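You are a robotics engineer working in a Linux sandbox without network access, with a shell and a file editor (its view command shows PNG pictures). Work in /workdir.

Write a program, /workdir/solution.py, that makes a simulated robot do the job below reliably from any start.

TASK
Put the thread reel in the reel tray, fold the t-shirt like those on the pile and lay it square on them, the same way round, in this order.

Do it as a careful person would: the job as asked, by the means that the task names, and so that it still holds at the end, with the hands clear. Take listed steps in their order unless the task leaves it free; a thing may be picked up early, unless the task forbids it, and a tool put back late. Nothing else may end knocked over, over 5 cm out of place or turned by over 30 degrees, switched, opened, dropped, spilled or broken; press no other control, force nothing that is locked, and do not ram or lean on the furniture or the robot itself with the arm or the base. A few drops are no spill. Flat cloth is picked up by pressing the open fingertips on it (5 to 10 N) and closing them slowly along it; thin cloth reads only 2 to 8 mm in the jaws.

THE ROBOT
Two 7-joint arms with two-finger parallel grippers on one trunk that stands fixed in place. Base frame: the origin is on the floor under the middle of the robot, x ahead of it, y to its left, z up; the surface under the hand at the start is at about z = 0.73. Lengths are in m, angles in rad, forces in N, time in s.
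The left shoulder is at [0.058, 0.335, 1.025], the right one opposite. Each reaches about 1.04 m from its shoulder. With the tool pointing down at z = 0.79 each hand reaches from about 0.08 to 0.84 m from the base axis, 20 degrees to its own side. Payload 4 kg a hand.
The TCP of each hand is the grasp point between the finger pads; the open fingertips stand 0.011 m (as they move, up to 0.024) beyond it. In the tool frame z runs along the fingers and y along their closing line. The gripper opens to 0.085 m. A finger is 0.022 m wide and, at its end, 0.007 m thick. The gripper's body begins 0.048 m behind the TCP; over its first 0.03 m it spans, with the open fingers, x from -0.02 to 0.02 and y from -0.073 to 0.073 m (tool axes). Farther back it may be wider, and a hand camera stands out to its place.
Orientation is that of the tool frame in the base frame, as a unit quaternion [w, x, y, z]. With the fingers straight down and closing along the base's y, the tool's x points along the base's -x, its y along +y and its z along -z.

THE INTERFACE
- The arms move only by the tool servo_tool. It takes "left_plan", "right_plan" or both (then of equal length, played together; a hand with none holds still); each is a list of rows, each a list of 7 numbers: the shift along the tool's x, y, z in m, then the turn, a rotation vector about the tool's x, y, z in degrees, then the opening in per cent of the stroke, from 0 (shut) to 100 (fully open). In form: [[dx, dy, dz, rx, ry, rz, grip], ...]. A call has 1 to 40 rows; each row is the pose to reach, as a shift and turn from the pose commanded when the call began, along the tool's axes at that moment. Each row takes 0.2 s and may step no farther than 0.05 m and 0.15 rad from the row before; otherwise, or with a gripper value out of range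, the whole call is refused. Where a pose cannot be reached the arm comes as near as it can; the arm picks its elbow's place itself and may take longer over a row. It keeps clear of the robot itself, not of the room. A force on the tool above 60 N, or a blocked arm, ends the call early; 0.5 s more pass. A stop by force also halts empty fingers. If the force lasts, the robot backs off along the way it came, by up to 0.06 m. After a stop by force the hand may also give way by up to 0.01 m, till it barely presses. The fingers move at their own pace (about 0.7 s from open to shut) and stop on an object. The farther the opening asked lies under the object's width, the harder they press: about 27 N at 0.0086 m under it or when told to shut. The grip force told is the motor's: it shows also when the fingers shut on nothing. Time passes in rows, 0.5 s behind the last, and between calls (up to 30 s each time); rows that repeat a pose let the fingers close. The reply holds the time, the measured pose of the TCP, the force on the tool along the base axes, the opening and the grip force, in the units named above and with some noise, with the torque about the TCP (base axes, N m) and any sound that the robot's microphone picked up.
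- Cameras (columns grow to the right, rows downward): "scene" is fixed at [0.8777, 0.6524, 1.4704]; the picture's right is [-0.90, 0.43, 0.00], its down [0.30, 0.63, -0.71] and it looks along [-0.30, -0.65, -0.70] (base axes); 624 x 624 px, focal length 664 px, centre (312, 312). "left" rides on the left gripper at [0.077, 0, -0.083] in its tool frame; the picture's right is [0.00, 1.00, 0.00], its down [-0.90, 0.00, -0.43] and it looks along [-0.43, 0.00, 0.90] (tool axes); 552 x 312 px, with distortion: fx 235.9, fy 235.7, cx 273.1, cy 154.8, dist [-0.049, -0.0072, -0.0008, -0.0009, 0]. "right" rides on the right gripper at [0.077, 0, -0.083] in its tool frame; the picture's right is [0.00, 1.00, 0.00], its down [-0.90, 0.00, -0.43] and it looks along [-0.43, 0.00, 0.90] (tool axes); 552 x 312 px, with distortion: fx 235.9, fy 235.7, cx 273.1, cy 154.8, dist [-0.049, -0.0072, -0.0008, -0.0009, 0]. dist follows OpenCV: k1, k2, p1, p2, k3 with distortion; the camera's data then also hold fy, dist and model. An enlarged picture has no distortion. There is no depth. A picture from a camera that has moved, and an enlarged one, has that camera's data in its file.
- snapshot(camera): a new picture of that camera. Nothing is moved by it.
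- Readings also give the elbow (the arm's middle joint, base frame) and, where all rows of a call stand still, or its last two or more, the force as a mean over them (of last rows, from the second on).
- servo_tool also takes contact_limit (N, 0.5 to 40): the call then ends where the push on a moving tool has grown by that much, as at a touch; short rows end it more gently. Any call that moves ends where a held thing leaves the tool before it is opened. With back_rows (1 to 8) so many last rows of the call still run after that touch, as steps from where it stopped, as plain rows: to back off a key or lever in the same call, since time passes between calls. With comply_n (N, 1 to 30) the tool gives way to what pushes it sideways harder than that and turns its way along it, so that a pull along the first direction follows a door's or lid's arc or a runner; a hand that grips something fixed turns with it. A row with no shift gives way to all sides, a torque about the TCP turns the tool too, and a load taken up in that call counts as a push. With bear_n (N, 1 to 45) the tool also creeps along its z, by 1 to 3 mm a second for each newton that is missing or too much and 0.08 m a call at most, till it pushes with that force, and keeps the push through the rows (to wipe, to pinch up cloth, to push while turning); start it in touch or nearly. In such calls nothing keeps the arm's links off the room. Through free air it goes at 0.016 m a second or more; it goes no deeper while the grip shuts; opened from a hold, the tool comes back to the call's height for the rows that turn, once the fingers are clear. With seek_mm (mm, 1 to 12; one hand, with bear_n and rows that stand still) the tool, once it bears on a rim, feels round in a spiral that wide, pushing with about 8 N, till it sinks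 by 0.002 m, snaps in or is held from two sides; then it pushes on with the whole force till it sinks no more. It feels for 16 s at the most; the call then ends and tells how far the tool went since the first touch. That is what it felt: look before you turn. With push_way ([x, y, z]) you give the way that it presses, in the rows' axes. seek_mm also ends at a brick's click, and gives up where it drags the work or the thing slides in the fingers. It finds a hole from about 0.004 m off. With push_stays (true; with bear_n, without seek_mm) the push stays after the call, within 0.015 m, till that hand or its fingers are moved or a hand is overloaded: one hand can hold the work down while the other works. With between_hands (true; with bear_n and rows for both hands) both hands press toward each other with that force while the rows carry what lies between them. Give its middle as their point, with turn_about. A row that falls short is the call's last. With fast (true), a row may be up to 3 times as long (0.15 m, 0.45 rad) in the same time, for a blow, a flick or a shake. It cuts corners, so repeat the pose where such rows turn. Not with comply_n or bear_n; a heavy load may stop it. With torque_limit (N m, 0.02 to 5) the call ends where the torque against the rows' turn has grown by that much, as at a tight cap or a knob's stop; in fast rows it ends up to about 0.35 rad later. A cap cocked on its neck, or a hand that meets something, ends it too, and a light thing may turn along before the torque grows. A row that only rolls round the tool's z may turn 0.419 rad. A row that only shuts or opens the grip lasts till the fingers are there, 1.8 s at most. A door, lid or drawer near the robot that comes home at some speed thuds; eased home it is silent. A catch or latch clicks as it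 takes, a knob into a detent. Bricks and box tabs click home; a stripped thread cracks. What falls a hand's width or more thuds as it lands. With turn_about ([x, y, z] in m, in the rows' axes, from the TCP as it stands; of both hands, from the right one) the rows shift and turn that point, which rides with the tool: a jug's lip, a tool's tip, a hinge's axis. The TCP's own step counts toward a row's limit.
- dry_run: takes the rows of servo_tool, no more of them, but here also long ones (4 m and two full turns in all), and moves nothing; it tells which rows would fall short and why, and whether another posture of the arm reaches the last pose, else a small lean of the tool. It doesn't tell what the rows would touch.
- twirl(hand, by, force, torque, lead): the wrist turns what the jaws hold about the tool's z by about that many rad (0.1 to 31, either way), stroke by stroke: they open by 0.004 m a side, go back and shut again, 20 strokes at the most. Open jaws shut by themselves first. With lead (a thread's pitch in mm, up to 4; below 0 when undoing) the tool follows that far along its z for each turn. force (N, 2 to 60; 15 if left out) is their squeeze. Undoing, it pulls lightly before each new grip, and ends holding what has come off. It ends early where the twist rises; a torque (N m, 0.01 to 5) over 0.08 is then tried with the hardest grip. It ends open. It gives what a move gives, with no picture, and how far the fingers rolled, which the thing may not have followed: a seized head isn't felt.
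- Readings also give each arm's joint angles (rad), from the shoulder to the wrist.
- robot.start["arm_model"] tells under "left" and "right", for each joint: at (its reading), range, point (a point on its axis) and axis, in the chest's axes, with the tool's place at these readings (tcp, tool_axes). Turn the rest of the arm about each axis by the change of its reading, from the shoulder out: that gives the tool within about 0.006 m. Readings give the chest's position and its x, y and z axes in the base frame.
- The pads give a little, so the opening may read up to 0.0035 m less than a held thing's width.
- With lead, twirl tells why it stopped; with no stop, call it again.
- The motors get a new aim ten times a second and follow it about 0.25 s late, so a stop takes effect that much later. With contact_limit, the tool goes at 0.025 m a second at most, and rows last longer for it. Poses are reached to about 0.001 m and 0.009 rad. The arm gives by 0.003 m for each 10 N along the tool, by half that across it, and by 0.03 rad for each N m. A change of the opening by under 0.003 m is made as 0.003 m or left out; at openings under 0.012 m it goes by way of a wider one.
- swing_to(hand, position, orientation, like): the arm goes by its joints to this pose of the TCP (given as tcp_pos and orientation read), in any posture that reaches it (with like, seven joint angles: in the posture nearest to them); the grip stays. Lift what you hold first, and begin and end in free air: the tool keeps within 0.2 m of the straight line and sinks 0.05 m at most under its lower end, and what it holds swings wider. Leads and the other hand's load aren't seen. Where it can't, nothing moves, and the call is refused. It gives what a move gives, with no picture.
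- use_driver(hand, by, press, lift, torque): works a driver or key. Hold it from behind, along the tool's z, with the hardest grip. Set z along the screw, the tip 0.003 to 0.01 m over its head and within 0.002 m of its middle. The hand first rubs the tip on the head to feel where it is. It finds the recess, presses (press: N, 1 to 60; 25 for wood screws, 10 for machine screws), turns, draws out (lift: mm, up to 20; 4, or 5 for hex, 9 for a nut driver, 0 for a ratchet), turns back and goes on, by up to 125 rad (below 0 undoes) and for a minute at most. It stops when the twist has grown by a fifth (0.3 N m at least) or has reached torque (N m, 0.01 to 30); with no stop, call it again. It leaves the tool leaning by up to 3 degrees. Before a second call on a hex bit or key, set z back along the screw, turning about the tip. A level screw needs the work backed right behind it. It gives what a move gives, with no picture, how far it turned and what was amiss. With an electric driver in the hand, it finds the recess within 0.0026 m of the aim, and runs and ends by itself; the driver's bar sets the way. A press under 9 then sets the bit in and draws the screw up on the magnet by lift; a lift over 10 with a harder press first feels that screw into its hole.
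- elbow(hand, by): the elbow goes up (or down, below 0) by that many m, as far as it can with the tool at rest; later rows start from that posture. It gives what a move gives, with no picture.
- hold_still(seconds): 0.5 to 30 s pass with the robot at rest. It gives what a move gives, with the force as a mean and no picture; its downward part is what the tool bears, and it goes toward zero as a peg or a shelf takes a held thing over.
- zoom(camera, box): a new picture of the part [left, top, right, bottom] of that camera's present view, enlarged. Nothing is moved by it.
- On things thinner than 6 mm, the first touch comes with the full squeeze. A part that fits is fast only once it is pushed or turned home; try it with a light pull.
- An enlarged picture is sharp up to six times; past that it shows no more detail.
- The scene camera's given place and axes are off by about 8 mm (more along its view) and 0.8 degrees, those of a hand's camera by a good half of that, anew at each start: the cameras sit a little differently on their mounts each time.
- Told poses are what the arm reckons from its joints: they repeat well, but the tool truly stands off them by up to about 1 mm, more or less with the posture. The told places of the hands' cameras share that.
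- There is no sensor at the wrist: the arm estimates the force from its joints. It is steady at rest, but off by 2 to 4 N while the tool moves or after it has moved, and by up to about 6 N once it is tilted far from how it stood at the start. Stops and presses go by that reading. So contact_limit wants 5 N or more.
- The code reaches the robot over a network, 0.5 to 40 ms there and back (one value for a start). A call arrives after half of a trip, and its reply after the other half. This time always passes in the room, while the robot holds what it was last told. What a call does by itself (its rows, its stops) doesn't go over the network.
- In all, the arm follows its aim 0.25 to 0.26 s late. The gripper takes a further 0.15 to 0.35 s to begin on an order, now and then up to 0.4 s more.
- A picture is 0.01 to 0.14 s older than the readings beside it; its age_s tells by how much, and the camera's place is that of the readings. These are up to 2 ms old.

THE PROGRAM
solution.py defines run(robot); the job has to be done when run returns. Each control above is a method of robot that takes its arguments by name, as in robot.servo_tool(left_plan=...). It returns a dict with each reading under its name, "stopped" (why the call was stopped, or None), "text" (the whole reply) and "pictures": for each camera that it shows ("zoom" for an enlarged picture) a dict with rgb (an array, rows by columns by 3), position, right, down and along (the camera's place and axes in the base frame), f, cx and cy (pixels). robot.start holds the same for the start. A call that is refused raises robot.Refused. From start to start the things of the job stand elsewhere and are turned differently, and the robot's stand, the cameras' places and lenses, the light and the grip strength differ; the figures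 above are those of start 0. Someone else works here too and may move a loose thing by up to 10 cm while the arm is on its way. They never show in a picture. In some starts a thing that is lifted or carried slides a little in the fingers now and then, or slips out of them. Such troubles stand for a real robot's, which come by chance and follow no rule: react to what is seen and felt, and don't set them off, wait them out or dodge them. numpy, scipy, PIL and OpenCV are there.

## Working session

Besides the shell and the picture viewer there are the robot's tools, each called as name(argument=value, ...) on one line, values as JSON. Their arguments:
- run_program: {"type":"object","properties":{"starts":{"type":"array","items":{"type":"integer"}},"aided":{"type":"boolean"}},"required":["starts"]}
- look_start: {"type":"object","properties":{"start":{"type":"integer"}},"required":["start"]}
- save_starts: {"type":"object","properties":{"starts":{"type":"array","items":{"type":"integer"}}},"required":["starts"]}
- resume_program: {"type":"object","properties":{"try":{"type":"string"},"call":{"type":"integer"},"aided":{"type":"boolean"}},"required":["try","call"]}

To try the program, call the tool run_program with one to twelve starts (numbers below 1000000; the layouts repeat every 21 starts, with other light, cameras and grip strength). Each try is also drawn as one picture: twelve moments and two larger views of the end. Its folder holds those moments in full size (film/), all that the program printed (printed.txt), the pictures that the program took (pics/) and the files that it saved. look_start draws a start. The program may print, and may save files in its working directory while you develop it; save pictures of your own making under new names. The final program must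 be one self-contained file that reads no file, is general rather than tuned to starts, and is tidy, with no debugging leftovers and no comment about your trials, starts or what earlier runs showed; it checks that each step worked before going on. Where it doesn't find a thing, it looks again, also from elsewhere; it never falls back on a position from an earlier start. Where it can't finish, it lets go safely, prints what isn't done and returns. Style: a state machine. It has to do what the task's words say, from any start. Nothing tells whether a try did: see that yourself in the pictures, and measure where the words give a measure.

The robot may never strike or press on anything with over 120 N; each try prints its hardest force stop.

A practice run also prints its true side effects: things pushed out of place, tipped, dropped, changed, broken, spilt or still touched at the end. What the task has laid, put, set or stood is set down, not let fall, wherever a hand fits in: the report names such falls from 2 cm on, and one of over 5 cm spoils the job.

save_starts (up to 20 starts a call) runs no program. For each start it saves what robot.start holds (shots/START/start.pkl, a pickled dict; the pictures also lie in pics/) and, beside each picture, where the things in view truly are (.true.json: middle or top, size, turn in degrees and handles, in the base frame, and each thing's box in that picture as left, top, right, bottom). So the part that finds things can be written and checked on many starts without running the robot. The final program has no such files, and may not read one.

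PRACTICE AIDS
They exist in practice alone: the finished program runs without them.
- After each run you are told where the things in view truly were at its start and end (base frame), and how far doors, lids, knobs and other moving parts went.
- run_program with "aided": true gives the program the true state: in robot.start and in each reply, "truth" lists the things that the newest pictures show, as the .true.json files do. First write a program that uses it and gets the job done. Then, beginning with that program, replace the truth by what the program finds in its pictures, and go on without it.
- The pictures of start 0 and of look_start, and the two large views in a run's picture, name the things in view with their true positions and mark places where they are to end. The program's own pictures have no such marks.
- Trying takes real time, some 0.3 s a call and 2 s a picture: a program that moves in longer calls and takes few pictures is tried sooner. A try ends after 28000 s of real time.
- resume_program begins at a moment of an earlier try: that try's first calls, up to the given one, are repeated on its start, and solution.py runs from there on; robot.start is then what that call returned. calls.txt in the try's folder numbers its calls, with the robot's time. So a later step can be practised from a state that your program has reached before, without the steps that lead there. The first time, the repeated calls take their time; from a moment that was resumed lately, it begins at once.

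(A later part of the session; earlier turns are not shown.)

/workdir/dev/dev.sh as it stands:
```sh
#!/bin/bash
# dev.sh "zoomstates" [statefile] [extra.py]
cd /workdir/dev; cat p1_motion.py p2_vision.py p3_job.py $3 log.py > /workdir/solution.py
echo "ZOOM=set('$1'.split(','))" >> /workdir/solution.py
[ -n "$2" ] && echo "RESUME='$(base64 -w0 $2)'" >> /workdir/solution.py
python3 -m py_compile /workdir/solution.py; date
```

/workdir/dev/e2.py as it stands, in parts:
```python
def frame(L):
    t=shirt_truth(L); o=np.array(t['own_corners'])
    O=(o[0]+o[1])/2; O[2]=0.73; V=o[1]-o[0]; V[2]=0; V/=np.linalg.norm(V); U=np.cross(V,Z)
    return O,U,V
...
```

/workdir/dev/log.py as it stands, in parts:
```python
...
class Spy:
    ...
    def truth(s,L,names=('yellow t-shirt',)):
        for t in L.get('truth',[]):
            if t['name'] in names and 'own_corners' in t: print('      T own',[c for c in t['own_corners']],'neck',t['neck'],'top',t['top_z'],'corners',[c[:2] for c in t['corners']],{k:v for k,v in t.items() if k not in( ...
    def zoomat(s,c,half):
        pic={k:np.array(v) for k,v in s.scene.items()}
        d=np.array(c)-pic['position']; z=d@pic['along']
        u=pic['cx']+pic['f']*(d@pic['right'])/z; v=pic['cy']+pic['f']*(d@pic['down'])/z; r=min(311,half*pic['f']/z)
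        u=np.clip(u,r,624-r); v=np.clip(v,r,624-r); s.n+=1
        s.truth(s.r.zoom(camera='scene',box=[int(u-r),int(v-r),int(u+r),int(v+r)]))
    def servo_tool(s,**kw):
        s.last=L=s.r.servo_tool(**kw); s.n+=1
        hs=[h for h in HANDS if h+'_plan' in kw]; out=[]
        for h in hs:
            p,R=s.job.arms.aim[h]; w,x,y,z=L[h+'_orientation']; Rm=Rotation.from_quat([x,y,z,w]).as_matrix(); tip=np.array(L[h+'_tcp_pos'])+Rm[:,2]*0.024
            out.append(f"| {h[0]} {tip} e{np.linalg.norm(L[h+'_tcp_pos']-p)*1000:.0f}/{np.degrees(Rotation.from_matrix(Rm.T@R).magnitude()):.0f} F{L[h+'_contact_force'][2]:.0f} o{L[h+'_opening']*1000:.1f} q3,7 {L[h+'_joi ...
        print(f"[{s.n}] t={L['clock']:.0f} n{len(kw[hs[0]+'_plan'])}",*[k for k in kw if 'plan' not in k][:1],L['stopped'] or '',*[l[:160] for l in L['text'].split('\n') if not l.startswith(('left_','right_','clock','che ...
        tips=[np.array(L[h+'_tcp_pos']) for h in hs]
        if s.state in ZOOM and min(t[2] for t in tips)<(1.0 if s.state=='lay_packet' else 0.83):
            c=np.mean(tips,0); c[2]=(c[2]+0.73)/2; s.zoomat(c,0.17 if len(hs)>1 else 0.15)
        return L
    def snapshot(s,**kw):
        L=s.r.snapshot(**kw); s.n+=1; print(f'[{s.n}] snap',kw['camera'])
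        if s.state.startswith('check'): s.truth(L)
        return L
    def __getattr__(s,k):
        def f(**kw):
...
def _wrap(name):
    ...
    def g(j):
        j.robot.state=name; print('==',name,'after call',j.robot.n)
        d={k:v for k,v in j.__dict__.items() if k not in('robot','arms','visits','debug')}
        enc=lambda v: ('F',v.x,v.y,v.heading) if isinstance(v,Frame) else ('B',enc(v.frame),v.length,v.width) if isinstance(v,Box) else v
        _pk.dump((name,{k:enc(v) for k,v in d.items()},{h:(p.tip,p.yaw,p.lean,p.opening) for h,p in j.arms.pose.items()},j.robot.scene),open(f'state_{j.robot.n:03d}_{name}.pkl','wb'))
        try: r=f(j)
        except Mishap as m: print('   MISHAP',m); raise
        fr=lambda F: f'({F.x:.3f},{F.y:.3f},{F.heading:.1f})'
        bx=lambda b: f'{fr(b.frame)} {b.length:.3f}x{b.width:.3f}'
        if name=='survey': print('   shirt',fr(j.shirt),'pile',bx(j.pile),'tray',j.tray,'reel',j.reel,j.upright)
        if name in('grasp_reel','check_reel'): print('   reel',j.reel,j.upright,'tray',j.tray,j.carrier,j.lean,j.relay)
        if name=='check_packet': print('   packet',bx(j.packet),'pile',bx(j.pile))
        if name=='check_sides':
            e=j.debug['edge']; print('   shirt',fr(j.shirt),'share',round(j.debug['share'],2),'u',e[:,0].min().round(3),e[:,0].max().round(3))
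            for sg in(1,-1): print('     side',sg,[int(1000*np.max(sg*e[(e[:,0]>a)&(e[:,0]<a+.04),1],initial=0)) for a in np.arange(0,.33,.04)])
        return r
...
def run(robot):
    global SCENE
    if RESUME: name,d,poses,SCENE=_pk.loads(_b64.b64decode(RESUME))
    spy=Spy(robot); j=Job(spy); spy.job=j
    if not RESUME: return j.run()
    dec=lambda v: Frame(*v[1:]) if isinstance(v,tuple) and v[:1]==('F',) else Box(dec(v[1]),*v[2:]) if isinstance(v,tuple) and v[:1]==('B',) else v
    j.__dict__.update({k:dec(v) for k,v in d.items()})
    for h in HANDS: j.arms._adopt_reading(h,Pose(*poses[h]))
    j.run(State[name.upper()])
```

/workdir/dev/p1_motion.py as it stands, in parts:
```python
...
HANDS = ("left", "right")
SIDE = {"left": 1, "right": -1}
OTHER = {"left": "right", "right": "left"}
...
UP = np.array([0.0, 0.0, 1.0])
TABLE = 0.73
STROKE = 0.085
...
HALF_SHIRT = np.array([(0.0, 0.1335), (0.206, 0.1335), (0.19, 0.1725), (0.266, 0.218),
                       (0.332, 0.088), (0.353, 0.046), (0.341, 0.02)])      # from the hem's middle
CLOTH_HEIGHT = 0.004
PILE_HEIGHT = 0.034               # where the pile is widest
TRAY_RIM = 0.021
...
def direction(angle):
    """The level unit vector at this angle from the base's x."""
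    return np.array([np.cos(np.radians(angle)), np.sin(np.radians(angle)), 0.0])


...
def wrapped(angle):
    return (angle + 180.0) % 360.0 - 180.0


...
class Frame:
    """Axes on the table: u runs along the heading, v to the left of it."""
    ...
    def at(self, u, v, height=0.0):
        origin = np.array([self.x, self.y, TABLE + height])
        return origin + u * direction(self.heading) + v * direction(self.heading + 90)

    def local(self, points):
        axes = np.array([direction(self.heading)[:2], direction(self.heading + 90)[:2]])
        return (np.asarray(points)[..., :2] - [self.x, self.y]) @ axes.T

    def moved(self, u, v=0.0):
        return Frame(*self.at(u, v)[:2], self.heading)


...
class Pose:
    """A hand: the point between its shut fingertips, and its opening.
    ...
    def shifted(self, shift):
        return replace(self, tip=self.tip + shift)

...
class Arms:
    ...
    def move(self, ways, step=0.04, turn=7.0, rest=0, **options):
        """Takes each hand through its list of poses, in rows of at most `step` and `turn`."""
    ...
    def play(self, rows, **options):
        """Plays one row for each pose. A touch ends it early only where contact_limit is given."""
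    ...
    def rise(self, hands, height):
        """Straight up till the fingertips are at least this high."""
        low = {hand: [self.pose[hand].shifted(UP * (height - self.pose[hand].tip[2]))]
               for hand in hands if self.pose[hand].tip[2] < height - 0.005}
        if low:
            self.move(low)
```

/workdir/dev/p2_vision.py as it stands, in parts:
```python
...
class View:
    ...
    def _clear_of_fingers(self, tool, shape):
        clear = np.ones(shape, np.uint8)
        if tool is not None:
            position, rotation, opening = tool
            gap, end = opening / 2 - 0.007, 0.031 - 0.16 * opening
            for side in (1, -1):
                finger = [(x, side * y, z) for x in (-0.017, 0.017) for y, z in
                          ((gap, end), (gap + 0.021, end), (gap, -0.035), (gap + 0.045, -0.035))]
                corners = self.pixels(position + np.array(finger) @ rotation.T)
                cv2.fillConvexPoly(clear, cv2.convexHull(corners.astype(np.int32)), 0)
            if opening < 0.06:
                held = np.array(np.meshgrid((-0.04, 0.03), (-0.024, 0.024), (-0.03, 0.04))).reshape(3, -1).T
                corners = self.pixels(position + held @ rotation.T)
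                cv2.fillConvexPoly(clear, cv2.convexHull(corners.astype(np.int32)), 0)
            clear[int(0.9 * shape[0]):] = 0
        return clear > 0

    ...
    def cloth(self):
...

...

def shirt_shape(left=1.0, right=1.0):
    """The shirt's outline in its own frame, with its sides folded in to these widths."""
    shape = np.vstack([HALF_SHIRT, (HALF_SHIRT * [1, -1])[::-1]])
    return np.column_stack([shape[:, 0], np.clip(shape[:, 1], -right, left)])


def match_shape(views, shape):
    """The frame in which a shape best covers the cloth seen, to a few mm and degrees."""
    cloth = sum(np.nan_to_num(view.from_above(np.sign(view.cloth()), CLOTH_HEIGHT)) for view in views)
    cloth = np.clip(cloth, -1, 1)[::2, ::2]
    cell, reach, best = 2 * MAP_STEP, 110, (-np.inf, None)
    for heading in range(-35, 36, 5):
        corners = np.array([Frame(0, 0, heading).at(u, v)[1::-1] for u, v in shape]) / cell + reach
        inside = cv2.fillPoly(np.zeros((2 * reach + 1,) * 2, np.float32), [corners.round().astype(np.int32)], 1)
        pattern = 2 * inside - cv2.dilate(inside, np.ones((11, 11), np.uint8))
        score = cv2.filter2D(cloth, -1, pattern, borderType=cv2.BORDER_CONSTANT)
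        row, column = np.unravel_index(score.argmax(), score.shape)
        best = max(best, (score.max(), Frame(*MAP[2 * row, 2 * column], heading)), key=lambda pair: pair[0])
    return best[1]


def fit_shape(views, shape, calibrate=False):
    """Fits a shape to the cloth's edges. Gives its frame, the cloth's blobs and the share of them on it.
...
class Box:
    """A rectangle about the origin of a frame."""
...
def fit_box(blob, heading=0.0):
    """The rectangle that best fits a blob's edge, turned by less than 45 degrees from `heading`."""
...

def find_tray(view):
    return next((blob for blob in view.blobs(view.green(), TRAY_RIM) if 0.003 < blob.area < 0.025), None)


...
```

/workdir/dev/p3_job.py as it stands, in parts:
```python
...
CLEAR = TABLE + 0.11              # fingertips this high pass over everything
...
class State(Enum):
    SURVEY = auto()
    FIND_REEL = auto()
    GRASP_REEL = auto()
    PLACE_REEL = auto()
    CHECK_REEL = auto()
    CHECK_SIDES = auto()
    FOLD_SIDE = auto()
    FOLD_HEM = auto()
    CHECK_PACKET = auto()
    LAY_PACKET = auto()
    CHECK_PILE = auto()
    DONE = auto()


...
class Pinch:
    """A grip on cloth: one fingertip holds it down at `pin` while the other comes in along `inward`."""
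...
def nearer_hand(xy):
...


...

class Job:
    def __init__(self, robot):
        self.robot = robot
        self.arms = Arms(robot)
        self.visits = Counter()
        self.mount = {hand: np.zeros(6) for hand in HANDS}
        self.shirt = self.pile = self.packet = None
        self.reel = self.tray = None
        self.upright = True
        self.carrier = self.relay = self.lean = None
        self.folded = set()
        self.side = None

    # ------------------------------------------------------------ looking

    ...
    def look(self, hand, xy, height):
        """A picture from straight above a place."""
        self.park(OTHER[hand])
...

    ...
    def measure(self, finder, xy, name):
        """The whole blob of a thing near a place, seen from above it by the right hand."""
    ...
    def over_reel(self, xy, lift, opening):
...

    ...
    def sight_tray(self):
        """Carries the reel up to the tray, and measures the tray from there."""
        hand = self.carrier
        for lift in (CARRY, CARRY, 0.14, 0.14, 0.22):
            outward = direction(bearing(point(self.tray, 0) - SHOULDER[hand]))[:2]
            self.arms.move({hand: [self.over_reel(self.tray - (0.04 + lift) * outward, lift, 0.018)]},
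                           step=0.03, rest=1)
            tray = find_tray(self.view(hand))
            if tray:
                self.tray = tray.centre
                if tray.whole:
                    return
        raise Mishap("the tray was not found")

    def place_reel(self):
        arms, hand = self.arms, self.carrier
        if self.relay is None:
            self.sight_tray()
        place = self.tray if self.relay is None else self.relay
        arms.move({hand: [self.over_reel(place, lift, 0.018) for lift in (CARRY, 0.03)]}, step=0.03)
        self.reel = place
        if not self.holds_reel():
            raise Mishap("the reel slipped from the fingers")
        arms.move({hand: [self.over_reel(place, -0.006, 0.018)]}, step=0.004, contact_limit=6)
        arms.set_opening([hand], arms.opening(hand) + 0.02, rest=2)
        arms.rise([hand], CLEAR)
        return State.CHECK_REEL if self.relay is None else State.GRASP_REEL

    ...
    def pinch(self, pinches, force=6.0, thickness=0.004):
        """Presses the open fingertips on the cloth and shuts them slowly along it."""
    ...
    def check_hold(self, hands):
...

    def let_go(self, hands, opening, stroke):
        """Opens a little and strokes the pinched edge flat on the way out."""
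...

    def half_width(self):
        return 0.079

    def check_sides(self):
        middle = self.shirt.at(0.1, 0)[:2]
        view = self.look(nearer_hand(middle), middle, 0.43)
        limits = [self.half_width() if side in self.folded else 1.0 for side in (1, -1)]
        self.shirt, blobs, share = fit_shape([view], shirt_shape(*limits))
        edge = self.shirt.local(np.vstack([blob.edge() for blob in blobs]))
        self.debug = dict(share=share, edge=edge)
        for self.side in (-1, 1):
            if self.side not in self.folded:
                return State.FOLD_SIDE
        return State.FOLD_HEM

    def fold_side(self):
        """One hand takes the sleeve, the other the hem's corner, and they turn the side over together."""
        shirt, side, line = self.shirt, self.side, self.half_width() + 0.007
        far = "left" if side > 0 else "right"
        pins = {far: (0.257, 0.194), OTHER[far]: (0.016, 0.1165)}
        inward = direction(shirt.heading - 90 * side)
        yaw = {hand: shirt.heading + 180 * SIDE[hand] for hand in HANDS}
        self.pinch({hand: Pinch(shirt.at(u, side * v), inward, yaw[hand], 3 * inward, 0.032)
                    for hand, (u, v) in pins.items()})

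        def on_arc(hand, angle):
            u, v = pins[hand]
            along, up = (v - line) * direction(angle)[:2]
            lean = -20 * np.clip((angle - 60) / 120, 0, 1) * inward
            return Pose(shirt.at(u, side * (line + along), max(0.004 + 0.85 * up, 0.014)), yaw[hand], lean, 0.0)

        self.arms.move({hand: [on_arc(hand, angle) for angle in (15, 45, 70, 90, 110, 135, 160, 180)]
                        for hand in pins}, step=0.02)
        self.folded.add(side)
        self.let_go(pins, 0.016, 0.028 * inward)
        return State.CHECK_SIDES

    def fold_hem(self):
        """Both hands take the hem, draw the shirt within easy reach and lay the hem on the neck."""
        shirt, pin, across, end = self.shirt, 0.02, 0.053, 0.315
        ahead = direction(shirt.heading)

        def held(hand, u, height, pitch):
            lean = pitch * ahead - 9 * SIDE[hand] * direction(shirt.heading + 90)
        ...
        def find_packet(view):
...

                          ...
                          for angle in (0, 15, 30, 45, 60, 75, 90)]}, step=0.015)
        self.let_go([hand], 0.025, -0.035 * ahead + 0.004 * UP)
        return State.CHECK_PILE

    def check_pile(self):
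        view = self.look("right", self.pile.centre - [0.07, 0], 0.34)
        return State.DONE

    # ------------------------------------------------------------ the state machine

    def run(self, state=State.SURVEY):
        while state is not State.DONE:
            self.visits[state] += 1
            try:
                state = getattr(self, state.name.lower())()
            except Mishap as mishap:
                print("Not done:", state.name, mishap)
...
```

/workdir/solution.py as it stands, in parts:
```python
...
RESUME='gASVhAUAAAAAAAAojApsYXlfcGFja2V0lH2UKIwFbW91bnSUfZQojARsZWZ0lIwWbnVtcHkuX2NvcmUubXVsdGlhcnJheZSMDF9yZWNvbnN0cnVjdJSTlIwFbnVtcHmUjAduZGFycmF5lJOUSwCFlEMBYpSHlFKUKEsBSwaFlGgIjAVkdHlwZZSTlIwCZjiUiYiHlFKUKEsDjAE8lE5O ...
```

View /workdir/pics/s.jpg

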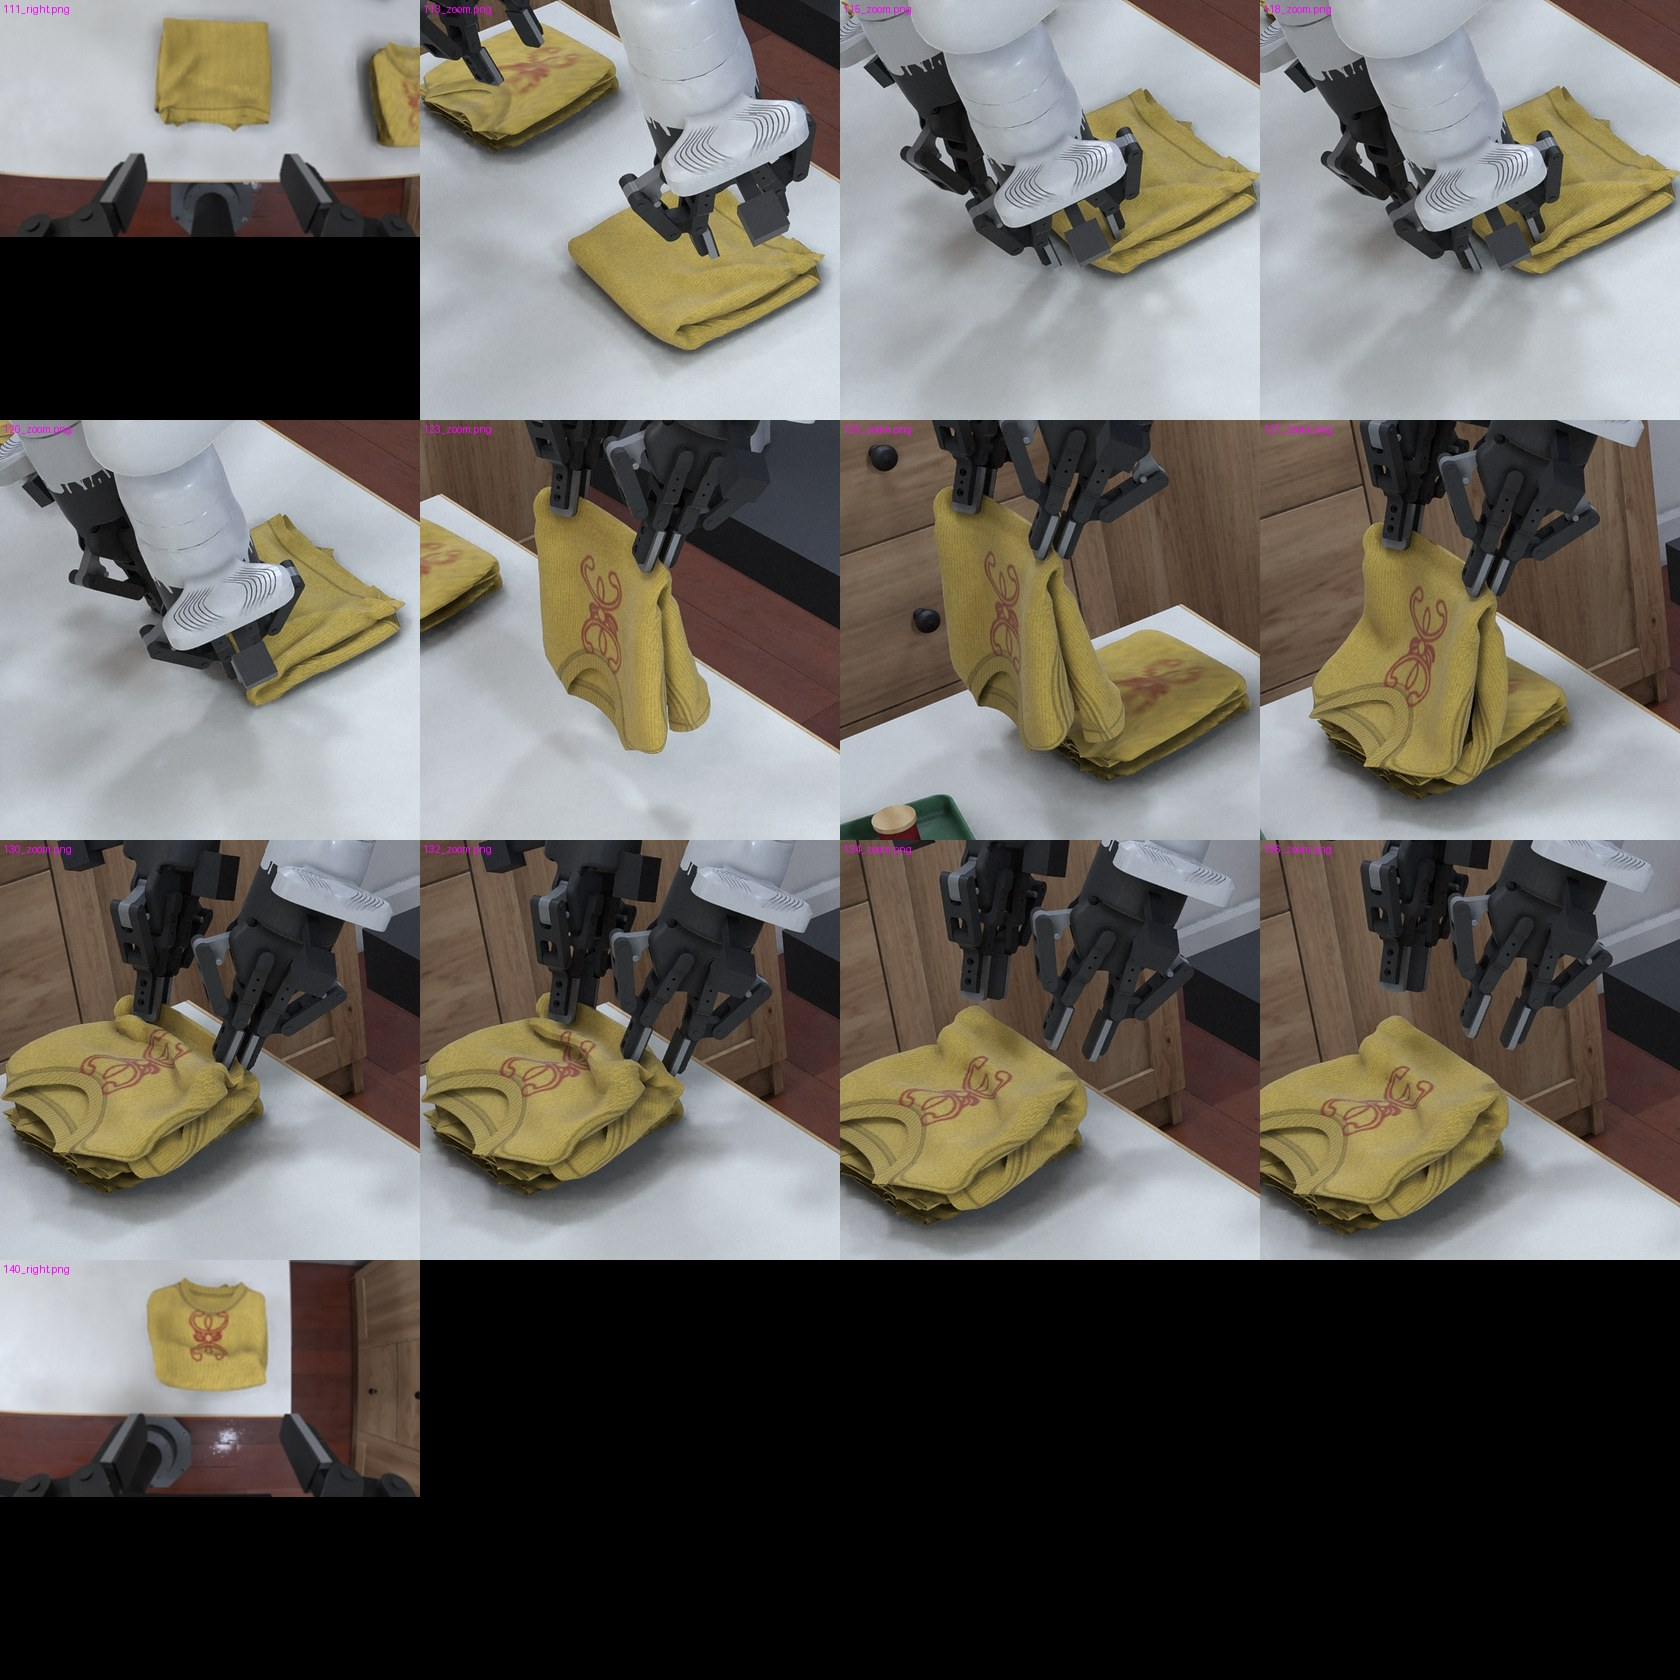

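```bash
cd /workdir/dev; python3 - <<'E'
s=open('p2_vision.py').read()
s=s.replace("(-0.04, 0.03), (-0.024, 0.024), (-0.03, 0.04)","(-0.04, 0.02), (-0.024, 0.024), (-0.03, 0.024)")
a=s.index("def shirt_shape"); b=s.index("def match_shape")
s=s[:a]+'''def half_width(u):
    """Of the strip that the side folds leave. It tapers, so that the hem's flaps are wide and stay shut."""
    return np.interp(u, [0.0, HALF_SHIRT[4, 0]], HALF_STRIP)


def shirt_shape(folded=()):
    """The shirt's outline in its own frame, with these sides (1 left, -1 right) folded in."""
    u, v = HALF_SHIRT.T
    left, right = (np.column_stack([u, side * (np.minimum(v, half_width(u)) if side in folded else v)])
                   for side in (1, -1))
    return np.vstack([left, right[::-1]])


'''+s[b:]
s=s.replace('''def find_tray(view):''','''def find_packet(view, near):
    blobs = [blob for blob in view.blobs(view.cloth(), PACKET_HEIGHT)
             if blob.area > 0.01 and np.linalg.norm(blob.centre - near) < 0.16]
    return min(blobs, key=lambda blob: np.linalg.norm(blob.centre - near), default=None)


def find_tray(view):''')
open('p2_vision.py','w').write(s)
s=open('p1_motion.py').read()
s=s.replace("CLOTH_HEIGHT = 0.004\n","HALF_STRIP = (0.07, 0.08)         # at the hem and at the shoulders\nCLOTH_HEIGHT = 0.004\nPACKET_HEIGHT = 0.016\n")
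open('p1_motion.py','w').write(s)
s=open('p3_job.py').read()
s=s.replace("    CHECK_PACKET = auto()\n","    CHECK_PACKET = auto()\n    TURN_PACKET = auto()\n")
s=s.replace("        self.side = None\n","        self.side = None\n        self.turned = False\n")
s=s.replace("(0.04 + lift) * outward","(0.06 + lift) * outward")
s=s.replace('''        arms.move({hand: [self.over_reel(place, -0.006, 0.018)]}, step=0.004, contact_limit=6)
''','''        low = self.over_reel(place, -0.006, 0.018)
        for _ in range(3):                      # a touch high up is believed only when it is felt again
            before = arms.pose[hand].tip[2]
            arms.move({hand: [low]}, step=0.004, contact_limit=6)
            if min(before - arms.pose[hand].tip[2] + 0.012, arms.pose[hand].tip[2] - low.tip[2]) < 0.016:
                break
''')
a=s.index("    def half_width(self):"); b=s.index("    # ------------------------------------------------------------ the state machine")
s=s[:a]+'''    def check_sides(self):
        middle = self.shirt.at(0.11, 0)[:2]
        view = self.look(nearer_hand(middle), middle, 0.43)
        self.shirt, blobs, share = fit_shape([view], shirt_shape(self.folded))
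        edge = self.shirt.local(np.vstack([blob.edge() for blob in blobs]))
        self.debug = dict(share=share, edge=edge)
        for self.side in (-1, 1):
            if self.side not in self.folded:
                return State.FOLD_SIDE
        return State.FOLD_HEM

    def fold_side(self):
        """One hand takes the sleeve, the other the hem's corner, and they turn the side over together."""
        shirt, side = self.shirt, self.side
        far = "left" if side > 0 else "right"
        pins = {far: (0.257, 0.194), OTHER[far]: (0.016, 0.1165)}
        lines = {far: half_width(0.257) + 0.007, OTHER[far]: half_width(0.016) + (-0.003 if self.folded else 0.002)}
        inward = direction(shirt.heading - 90 * side)
        yaw = {hand: shirt.heading + 180 * SIDE[hand] for hand in HANDS}
        self.pinch({hand: Pinch(shirt.at(u, side * v), inward, yaw[hand], 3 * inward, 0.032)
                    for hand, (u, v) in pins.items()})

        def on_arc(hand, angle):
            u, v = pins[hand]
            along, up = (v - lines[hand]) * direction(angle)[:2]
            lean = -20 * np.clip((angle - 60) / 120, 0, 1) * inward
            return Pose(shirt.at(u, side * (lines[hand] + along), max(0.004 + 0.85 * up, 0.016)), yaw[hand], lean, 0.0)

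        self.arms.move({hand: [on_arc(hand, angle) for angle in (15, 45, 70, 90, 110, 135, 160, 180)]
                        for hand in pins}, step=0.02)
        self.folded.add(side)
        self.let_go(pins, 0.016, 0.028 * inward)
        return State.CHECK_SIDES

    def come_abreast(self, frame, pitch, yaw, opening):
        """Brings the hands side by side above a frame's origin, turning them while they are far apart."""
        self.arms.move({hand: [replace(abreast(hand, frame, 0, 0.16, pitch, yaw), opening=opening)
                               .shifted(0.1 * direction(90 * SIDE[hand]))] for hand in HANDS})

    def fold_hem(self):
        """Both hands take the hem, draw the shirt within easy reach and lay the hem at the neck."""
        start, span = self.shirt.moved(0.02), 0.285
        ahead = direction(start.heading)
        self.come_abreast(start, 4, 240, 0.036)
        poses = {hand: abreast(hand, start, 0, 0.006, 4, 240) for hand in HANDS}
        self.pinch({hand: Pinch(pose.tip, ahead, pose.yaw, pose.lean, 0.036) for hand, pose in poses.items()})
        draw = np.clip(start.x - 0.3, 0.02, 0.12)
        self.arms.move({hand: [abreast(hand, start, u, 0.02, 0, 240) for u in (0, -draw)] for hand in HANDS},
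                       step=0.015)

        def on_arc(hand, angle):
            along, up = span / 2 * direction(angle)[:2]
            pitch = -20 * np.clip((angle - 60) / 120, 0, 1)
            return abreast(hand, start, span / 2 - along - draw, max(0.85 * up, 0.024), pitch, 240)

        self.arms.move({hand: [on_arc(hand, angle) for angle in (25, 50, 70, 90, 110, 130, 150, 165, 180)]
                        for hand in HANDS}, step=0.02)
        self.packet = Box(self.shirt.moved(0.27 - draw), 0.17, 0.16)
        self.let_go(HANDS, 0.018, 0.025 * ahead + 0.004 * UP)
        return State.CHECK_PACKET

    def check_packet(self):
        """Measures the packet. Its frame points from the fold to the collar."""
        if self.turned:
            self.pile = fit_box(self.measure(find_pile, self.pile.centre, "pile"))
        near = self.packet.centre
        blob = self.measure(lambda view: find_packet(view, near), near, "folded shirt")
        self.packet = fit_box(blob, self.packet.frame.heading)
        return State.LAY_PACKET if self.turned else State.TURN_PACKET

    def turn_packet(self):
        """Presses two fingertips on the packet and slides it half round, so that its fold lies far."""
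        arms, hand, start = self.arms, "right", self.packet.frame
        goal = Frame(max(0.5, self.shirt.x + 0.09), max(0.0, self.pile.frame.y + 0.235), -180.0)

        def pressing(frame, height):
            return Pose(frame.at(0.03 - self.packet.length / 2, 0, height), frame.heading, 0 * UP, STROKE)

        arms.move({hand: [pressing(start, 0.11)]}, turn=8)
        arms.move({hand: [pressing(start, 0.0)]})
        arms.play({hand: [arms.pose[hand]] * 5}, bear_n=4)
        height = arms.pose[hand].tip[2] - TABLE
        steps = int(np.hypot(goal.x - start.x, goal.y - start.y) / 0.012) + 2
        frames = [Frame(x, y, start.heading) for x, y in np.linspace([start.x, start.y], [goal.x, goal.y], steps)]
        frames += [replace(goal, heading=heading) for heading in np.linspace(start.heading, goal.heading - 7, 27)]
        arms.play({hand: [pressing(frame, height) for frame in frames]}, bear_n=4)
        self.packet, self.turned = replace(self.packet, frame=goal), True
        arms.rise([hand], CLEAR)
        return State.CHECK_PACKET

    def lay_packet(self):
        """Lifts the packet by its fold till it hangs, and lays it on the pile from the far edge back."""
        arms, hang = self.arms, 0.15
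        fold = self.packet.frame.moved(0.026 - self.packet.length / 2)
        fold = replace(fold, heading=wrapped(fold.heading + 180))
        self.come_abreast(fold, -15, 255, 0.045)
        poses = {hand: abreast(hand, fold, 0, 0, -15, 255) for hand in HANDS}
        self.pinch({hand: Pinch(pose.tip, -direction(fold.heading), pose.yaw, pose.lean, 0.045)
                    for hand, pose in poses.items()}, thickness=0.007)

        def lifted(hand, angle):
            along, up = direction(angle)[:2]
            return abreast(hand, fold, 0.1 * (along - 1), 0.006 + (hang + 0.01) * up, angle / 3 - 15, 255)

        arms.move({hand: [lifted(hand, angle) for angle in (10, 30, 50, 70, 90)]
                   + [abreast(hand, fold, -0.1, hang + 0.065, 20, 250)] for hand in HANDS}, step=0.02)
        self.check_hold(HANDS)
        pile, far, near = self.pile.frame, 0.085, -0.066
        arms.move({hand: [abreast(hand, pile, far, hang + 0.065, 28, 240)] for hand in HANDS}, step=0.02, rest=2)
        self.check_hold(HANDS)

        def laid(hand, angle):
            up, along = direction(angle)[:2]
            return abreast(hand, pile, far + (near - far) * along, 0.064 + (hang - 0.022) * up, 28, 240)

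        arms.move({hand: [laid(hand, angle) for angle in range(0, 91, 15)] for hand in HANDS}, step=0.015)
        self.let_go(HANDS, 0.025, -0.025 * direction(pile.heading) + 0.004 * UP)
        return State.CHECK_PILE

    def check_pile(self):
        view = self.look("right", self.pile.centre - [0.04, 0], 0.36)
        blob = next(blob for blob in view.blobs(view.cloth(), 0.05))
        self.debug = dict(edge=self.pile.frame.local(blob.edge()), box=fit_box(blob))
        return State.DONE

'''+s[b:]
s=s.replace('''class Job:''','''def abreast(hand, frame, u, height, pitch, yaw):
    """One of two shut hands that hold an edge of the strip side by side, their wrists leaning apart."""
    lean = pitch * direction(frame.heading) - 9 * SIDE[hand] * direction(frame.heading + 90)
    return Pose(frame.at(u, 0.052 * SIDE[hand], height), frame.heading + yaw * SIDE[hand], lean, 0.0)


class Job:''')
open('p3_job.py','w').write(s)
s=open('log.py').read()
s=s.replace("        if name=='check_sides':","        if name=='check_pile': print('   top',bx(j.debug['box']),'extent',j.debug['edge'].min(0),j.debug['edge'].max(0))\n        if name=='check_sides':")
s=s.replace("min(t[2] for t in tips)<(1.0 if s.state=='lay_packet' else 0.83)","min(t[2] for t in tips)<(1.0 if s.state=='lay_packet' else 0.83) and len(kw[hs[0]+'_plan'])>7")
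s=s.replace("        if s.state.startswith('check'): s.truth(L)\n","        if s.state.startswith('check'): s.truth(L)\n        if s.state=='check_pile': s.zoomat([*s.job.pile.centre,0.77],0.14)\n")
s=s.replace("    if not RESUME: return j.run()","    if not RESUME:\n        j.run(); print('.\\n'*40); return")
s=s.replace("    j.run(State[name.upper()])","    j.run(State[name.upper()]); print('.\\n'*40)")
open('log.py','w').write(s)
E
./dev.sh fold_hem,lay_packet
```

```text
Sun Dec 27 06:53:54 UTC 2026
```

run_program(starts=[7,10,19], aided=true)

```text
start 7: the program ran to its end; ended at 76 s after 34 calls; force stops 0; side effects: child tee is still touched; picture: runs/011_start7/film.png
truly, at the start (base frame, m): thread reel middle [0.655, 0.389, 0.751], turned 171.0 degrees; reel tray top [0.763, -0.219, 0.734], turned -106.0 degrees; yellow t-shirt middle [0.628, 0.162, 0.732], its own corners (two of the hem, then the upper outer ends) [[0.447, 0.025, 0.732], [0.444, 0.294, 0.735], [0.713, 0.372, 0.733], [0.717, -0.046, 0.733]], the middle of its top edge [0.788, 0.164, 0.732], 100% lying open; folded yellow t-shirt middle [0.568, -0.185, 0.76], turned -78.0 degrees; folded yellow t-shirt middle [0.568, -0.188, 0.74], turned -81.0 degrees
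truly, at the end (base frame, m): thread reel middle [0.763, -0.22, 0.755], turned 127.0 degrees; reel tray top [0.763, -0.219, 0.734], turned -106.0 degrees; yellow t-shirt middle [0.625, 0.187, 0.734], its own corners (two of the hem, then the upper outer ends) [[0.45, 0.143, 0.745], [0.444, 0.292, 0.734], [0.715, 0.357, 0.731], [0.708, 0.21, 0.742]], the middle of its top edge [0.784, 0.161, 0.732], 79% lying open
.53  0.16  1.032] e2/0 F-2 o85.3 q3,7 -0.7,-0.8
[21] snap left
      T own [[0.447, 0.025, 0.732], [0.444, 0.294, 0.735], [0.713, 0.372, 0.733], [0.717, -0.046, 0.733]] neck [0.788, 0.164, 0.732] top 0.739 corners [[0.717, -0.046], [0.713, 0.372], [0.444, 0.294], [0.447, 0.025]] {'lies_open': 1.0}
   shirt (0.443,0.160,1.0) share 1.0 u -0.001 0.352
     side 1 [111, 133, 133, 134, 178, 203, 213, 189, 109]
     side -1 [105, 133, 133, 133, 176, 202, 214, 188, 108]
== fold_side after call 21
[22] t=43 n14  | l [0.462 0.028 0.739] e1/0 F1 o31.6 q3,7 -0.6,-1.2 | r [ 0.704 -0.044  0.739] e2/0 F2 o31.6 q3,7 0.1,-0.3
[23] t=45 n7 bear_n  | l [0.462 0.028 0.731] e7/0 F6 o31.6 q3,7 -0.6,-1.2 | r [ 0.704 -0.044  0.731] e7/0 F3 o31.6 q3,7 0.1,-0.3
[24] t=47 n10 bear_n  | l [0.462 0.04  0.732] e2/0 F6 o1.6 q3,7 -0.6,-1.2 | r [ 0.704 -0.031  0.732] e1/0 F6 o2.4 q3,7 0.1,-0.4
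[25] t=52 n20  | l [0.46  0.133 0.744] e3/0 F2 o1.6 q3,7 -0.8,-0.8 | r [0.699 0.19  0.744] e2/0 F3 o2.4 q3,7 0.3,-0.9
[26] t=53 n1  | l [0.46  0.134 0.744] e0/0 F1 o15.7 q3,7 -0.8,-0.8 | r [0.699 0.19  0.744] e0/0 F3 o16.5 q3,7 0.3,-0.9
[27] t=55 n6  | l [0.459 0.162 0.774] e1/0 F1 o15.7 q3,7 -0.9,-0.7 | r [0.698 0.218 0.774] e1/0 F1 o16.5 q3,7 0.3,-0.9
[28] t=56 n2  | l [0.459 0.162 0.84 ] e0/0 F1 o15.7 q3,7 -1.0,-0.7 | r [0.698 0.218 0.84 ] e1/0 F3 o16.5 q3,7 0.3,-0.9
== check_sides after call 28
[29] t=60 n17  | r [ 0.424 -0.37   0.981] e2/0 F1 o85.3 q3,7 0.5,0.1
[30] t=62 n7  | l [0.53  0.161 1.031] e1/0 F0 o85.3 q3,7 -1.0,-0.9
[31] snap left
      T own [[0.45, 0.142, 0.745], [0.444, 0.292, 0.733], [0.714, 0.368, 0.733], [0.709, 0.207, 0.742]] neck [0.785, 0.158, 0.732] top 0.749 corners [[0.78, 0.087], [0.714, 0.368], [0.444, 0.292], [0.444, 0.088]] {'lies_open': 0.79}
   shirt (0.441,0.159,0.5) share 1.0 u -0.001 0.352
     side 1 [112, 0, 132, 132, 176, 200, 213, 189, 108]
     side -1 [72, 72, 74, 73, 74, 73, 74, 74, 74]
== fold_side after call 31
[32] t=67 n20  | l [0.697 0.37  0.737] e0/0 F2 o31.6 q3,7 -0.8,-0.3 | r [0.457 0.291 0.738] e1/0 F2 o31.6 q3,7 0.1,-1.0
[33] t=69 n7 bear_n  | l [0.697 0.37  0.73 ] e7/0 F7 o31.6 q3,7 -0.8,-0.3 | r [0.457 0.291 0.734] e4/0 F7 o32.1 q3,7 0.1,-1.0
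[34] t=76 n10 bear_n  | l [0.698 0.357 0.732] e1/0 F6 o1.9 q3,7 -0.7,-0.3 | r [0.457 0.279 0.733] e2/0 F6 o0.0 q3,7 0.0,-1.0
   MISHAP a hand has no cloth in its fingers
Not done: FOLD_SIDE a hand has no cloth in its fingers
.
.
.
.
.
.
.
.
.
.
.
.
.
.
.
.
.
.
.
.
.
.
.
.
.
.
.
.
.
.
.
.
.
.
.
.
.
.
.
.

start 10: the program ran to its end; ended at 186 s after 84 calls; force stops 0; side effects: none; picture: runs/011_start10/film.png
truly, at the start (base frame, m): thread reel middle [0.555, 0.255, 0.751], turned -90.0 degrees; reel tray top [0.736, -0.347, 0.734], turned -69.0 degrees; yellow t-shirt middle [0.62, -0.037, 0.732], its own corners (two of the hem, then the upper outer ends) [[0.437, -0.171, 0.732], [0.438, 0.098, 0.735], [0.708, 0.172, 0.733], [0.707, -0.246, 0.733]], the middle of its top edge [0.78, -0.037, 0.732], 100% lying open; folded yellow t-shirt middle [0.476, -0.368, 0.76], turned -90.0 degrees; folded yellow t-shirt middle [0.473, -0.378, 0.74], turned -92.0 degrees; reel tray middle [0.736, -0.347, 0.741], turned -69.0 degrees
truly, at the end (base frame, m): thread reel middle [0.737, -0.349, 0.755], turned -141.0 degrees; reel tray top [0.736, -0.347, 0.734], turned -69.0 degrees; yellow t-shirt middle [0.444, -0.37, 0.787], its own corners (two of the hem, then the upper outer ends) [[0.516, -0.316, 0.781], [0.484, -0.41, 0.774], [0.466, -0.349, 0.777], [0.487, -0.37, 0.783]], the middle of its top edge [0.546, -0.383, 0.772], 31% lying open; folded yellow t-shirt middle [0.476, -0.368, 0.76], turned -90.0 degrees; folded yellow t-shirt middle [0.473, -0.378, 0.74], turned -92.0 degrees; reel tray middle [0.736, -0.347, 0.741], turned -69.0 degrees
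21, 0.735], [0.45, -0.023, 0.734], [0.507, 0.037, 0.743], [0.506, -0.029, 0.742]] neck [0.438, -0.002, 0.732] top 0.761 corners [[0.594, 0.073], [0.454, 0.082], [0.441, -0.08], [0.589, -0.082]] {'lies_open': 0.26}
[72] t=161 n16  | l [0.479 0.05  0.942] e4/0 F-1 o6.8 q3,7 0.3,-1.7 | r [ 0.472 -0.053  0.939] e6/0 F2 o7.2 q3,7 -1.8,-1.1
      T own [[0.47, 0.047, 0.795], [0.463, -0.029, 0.801], [0.467, 0.03, 0.834], [0.48, -0.009, 0.831]] neck [0.498, -0.002, 0.78] top 0.955 corners [[0.516, 0.084], [0.447, 0.069], [0.442, -0.062], [0.494, -0.085]] {'lies_open': 0.11}
[74] t=166 n21  | l [ 0.555 -0.321  0.944] e2/0 F-0 o6.8 q3,7 0.4,-2.0 | r [ 0.552 -0.423  0.946] e2/0 F0 o7.2 q3,7 -2.0,0.2
      T own [[0.56, -0.323, 0.797], [0.549, -0.412, 0.805], [0.55, -0.352, 0.832], [0.564, -0.375, 0.831]] neck [0.595, -0.376, 0.788] top 0.964 corners [[0.609, -0.29], [0.537, -0.302], [0.533, -0.445], [0.59, -0.462]] {'lies_open': 0.12}
[76] t=170 n20  | l [ 0.404 -0.316  0.794] e1/0 F1 o6.8 q3,7 0.5,-2.3 | r [ 0.401 -0.419  0.796] e2/0 F2 o7.2 q3,7 -2.0,1.0
      T own [[0.517, -0.317, 0.781], [0.484, -0.41, 0.774], [0.466, -0.349, 0.777], [0.487, -0.37, 0.782]] neck [0.547, -0.383, 0.772] top 0.818 corners [[0.546, -0.305], [0.4, -0.294], [0.394, -0.442], [0.529, -0.46]] {'lies_open': 0.29}
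[78] t=173 n1  | l [ 0.403 -0.317  0.794] e2/1 F-0 o24.9 q3,7 0.5,-2.3 | r [ 0.4   -0.418  0.795] e3/0 F1 o25.3 q3,7 -2.0,1.0
[79] t=176 n6  | l [ 0.382 -0.311  0.826] e4/0 F0 o24.9 q3,7 -0.1,-2.7 | r [ 0.377 -0.421  0.83 ] e3/0 F2 o25.3 q3,7 -1.9,0.9
[80] t=179 n1  | l [ 0.381 -0.311  0.84 ] e1/0 F0 o24.9 q3,7 -0.9,-3.0 | r [ 0.377 -0.42   0.841] e2/0 F1 o25.3 q3,7 -1.8,0.9
== check_pile after call 80
[81] t=184 n18  | l [0.426 0.369 0.982] e2/0 F0 o84.7 q3,7 -2.1,-1.1
[82] t=186 n11  | r [ 0.405 -0.372  0.962] e3/0 F1 o85.1 q3,7 -1.1,1.1
[83] snap right
      T own [[0.516, -0.316, 0.781], [0.484, -0.41, 0.774], [0.466, -0.349, 0.777], [0.487, -0.37, 0.783]] neck [0.546, -0.383, 0.772] top 0.819 corners [[0.544, -0.304], [0.392, -0.29], [0.375, -0.437], [0.528, -0.46]] {'lies_open': 0.31}
      T own [[0.516, -0.316, 0.781], [0.484, -0.41, 0.774], [0.466, -0.349, 0.777], [0.487, -0.37, 0.783]] neck [0.546, -0.383, 0.772] top 0.819 corners [[0.544, -0.304], [0.392, -0.29], [0.375, -0.437], [0.528, -0.46]] {'lies_open': 0.31}
   top (0.458,-0.373,-5.5) 0.179x0.167 extent [-0.106 -0.09 ] [0.089 0.084]
.
.
.
.
.
.
.
.
.
.
.
.
.
.
.
.
.
.
.
.
.
.
.
.
.
.
.
.
.
.
.
.
.
.
.
.
.
.
.
.

start 19: the program ran to its end; ended at 190 s after 83 calls; force stops 0; side effects: none; picture: runs/011_start19/film.png
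truly, at the start (base frame, m): thread reel middle [0.543, 0.332, 0.751], turned 78.0 degrees; reel tray top [0.672, -0.291, 0.734], turned -55.0 degrees; yellow t-shirt middle [0.56, 0.075, 0.732], its own corners (two of the hem, then the upper outer ends) [[0.389, -0.074, 0.732], [0.367, 0.194, 0.735], [0.63, 0.291, 0.733], [0.664, -0.126, 0.733]], the middle of its top edge [0.72, 0.088, 0.732], 100% lying open; folded yellow t-shirt middle [0.439, -0.241, 0.76], turned -85.0 degrees; folded yellow t-shirt middle [0.439, -0.248, 0.74], turned -88.0 degrees; reel tray middle [0.672, -0.291, 0.741], turned -55.0 degrees
truly, at the end (base frame, m): thread reel middle [0.671, -0.291, 0.755], turned 29.0 degrees; reel tray top [0.672, -0.291, 0.734], turned -55.0 degrees; yellow t-shirt middle [0.405, -0.246, 0.786], its own corners (two of the hem, then the upper outer ends) [[0.47, -0.195, 0.78], [0.471, -0.291, 0.774], [0.432, -0.23, 0.783], [0.44, -0.262, 0.781]], the middle of its top edge [0.504, -0.24, 0.772], 30% lying open; folded yellow t-shirt middle [0.439, -0.241, 0.76], turned -85.0 degrees; folded yellow t-shirt middle [0.439, -0.248, 0.74], turned -88.0 degrees; reel tray middle [0.672, -0.291, 0.741], turned -55.0 degrees
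], [0.423, -0.034, 0.736], [0.489, 0.029, 0.743], [0.49, -0.041, 0.738]] neck [0.42, 0.006, 0.732] top 0.76 corners [[0.571, 0.068], [0.434, 0.083], [0.425, -0.08], [0.563, -0.081]] {'lies_open': 0.26}
[71] t=170 n16  | l [0.457 0.049 0.941] e5/1 F-1 o6.1 q3,7 -0.5,-2.1 | r [ 0.45  -0.052  0.94 ] e6/0 F-2 o7.6 q3,7 -0.2,-2.2
      T own [[0.45, 0.039, 0.797], [0.454, -0.04, 0.796], [0.451, 0.023, 0.834], [0.464, -0.031, 0.847]] neck [0.482, 0.004, 0.784] top 0.957 corners [[0.481, -0.083], [0.481, 0.081], [0.432, 0.075], [0.427, -0.073]] {'lies_open': 0.11}
[73] t=174 n15  | l [ 0.517 -0.186  0.944] e1/0 F-1 o6.1 q3,7 -0.3,-2.5 | r [ 0.52  -0.289  0.946] e1/1 F-1 o7.6 q3,7 -0.4,-0.7
      T own [[0.518, -0.194, 0.8], [0.534, -0.284, 0.802], [0.518, -0.222, 0.834], [0.533, -0.263, 0.849]] neck [0.556, -0.231, 0.791] top 0.965 corners [[0.569, -0.318], [0.548, -0.152], [0.495, -0.164], [0.516, -0.317]] {'lies_open': 0.12}
[75] t=178 n20  | l [ 0.366 -0.195  0.795] e2/0 F-0 o6.1 q3,7 0.1,-3.0 | r [ 0.37  -0.298  0.795] e2/0 F1 o7.6 q3,7 -0.3,-0.7
      T own [[0.47, -0.195, 0.78], [0.471, -0.291, 0.774], [0.432, -0.23, 0.783], [0.44, -0.262, 0.782]] neck [0.507, -0.243, 0.772] top 0.813 corners [[0.495, -0.33], [0.498, -0.174], [0.355, -0.179], [0.36, -0.321]] {'lies_open': 0.28}
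[77] t=181 n1  | l [ 0.366 -0.197  0.796] e5/1 F-2 o24.8 q3,7 0.1,-3.0 | r [ 0.369 -0.295  0.796] e3/0 F-0 o25.6 q3,7 -0.3,-0.7
[78] t=183 n6  | l [ 0.343 -0.191  0.828] e7/1 F-3 o24.8 q3,7 0.2,-2.9 | r [ 0.345 -0.302  0.83 ] e5/1 F-2 o25.6 q3,7 -0.2,-0.7
[79] t=184 n1  | l [ 0.343 -0.191  0.839] e1/0 F-2 o24.8 q3,7 0.2,-2.8 | r [ 0.346 -0.302  0.84 ] e0/0 F-2 o25.6 q3,7 -0.2,-0.7
== check_pile after call 79
[80] t=188 n15  | l [0.428 0.369 0.982] e3/0 F-1 o85.3 q3,7 1.0,-0.2
[81] t=190 n10  | r [ 0.37  -0.241  0.961] e1/0 F-0 o85.3 q3,7 -0.4,-0.5
[82] snap right
      T own [[0.47, -0.195, 0.78], [0.471, -0.291, 0.774], [0.432, -0.23, 0.783], [0.44, -0.262, 0.781]] neck [0.504, -0.24, 0.772] top 0.816 corners [[0.495, -0.328], [0.488, -0.164], [0.337, -0.176], [0.347, -0.321]] {'lies_open': 0.3}
      T own [[0.47, -0.195, 0.78], [0.471, -0.291, 0.774], [0.432, -0.23, 0.783], [0.44, -0.262, 0.781]] neck [0.504, -0.24, 0.772] top 0.816 corners [[0.495, -0.328], [0.488, -0.164], [0.337, -0.176], [0.347, -0.321]] {'lies_open': 0.3}
   top (0.419,-0.246,0.3) 0.181x0.166 extent [-0.11  -0.092] [0.082 0.082]
.
.
.
.
.
.
.
.
.
.
.
.
.
.
.
.
.
.
.
.
.
.
.
.
.
.
.
.
.
.
.
.
.
.
.
.
.
.
.
.
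```

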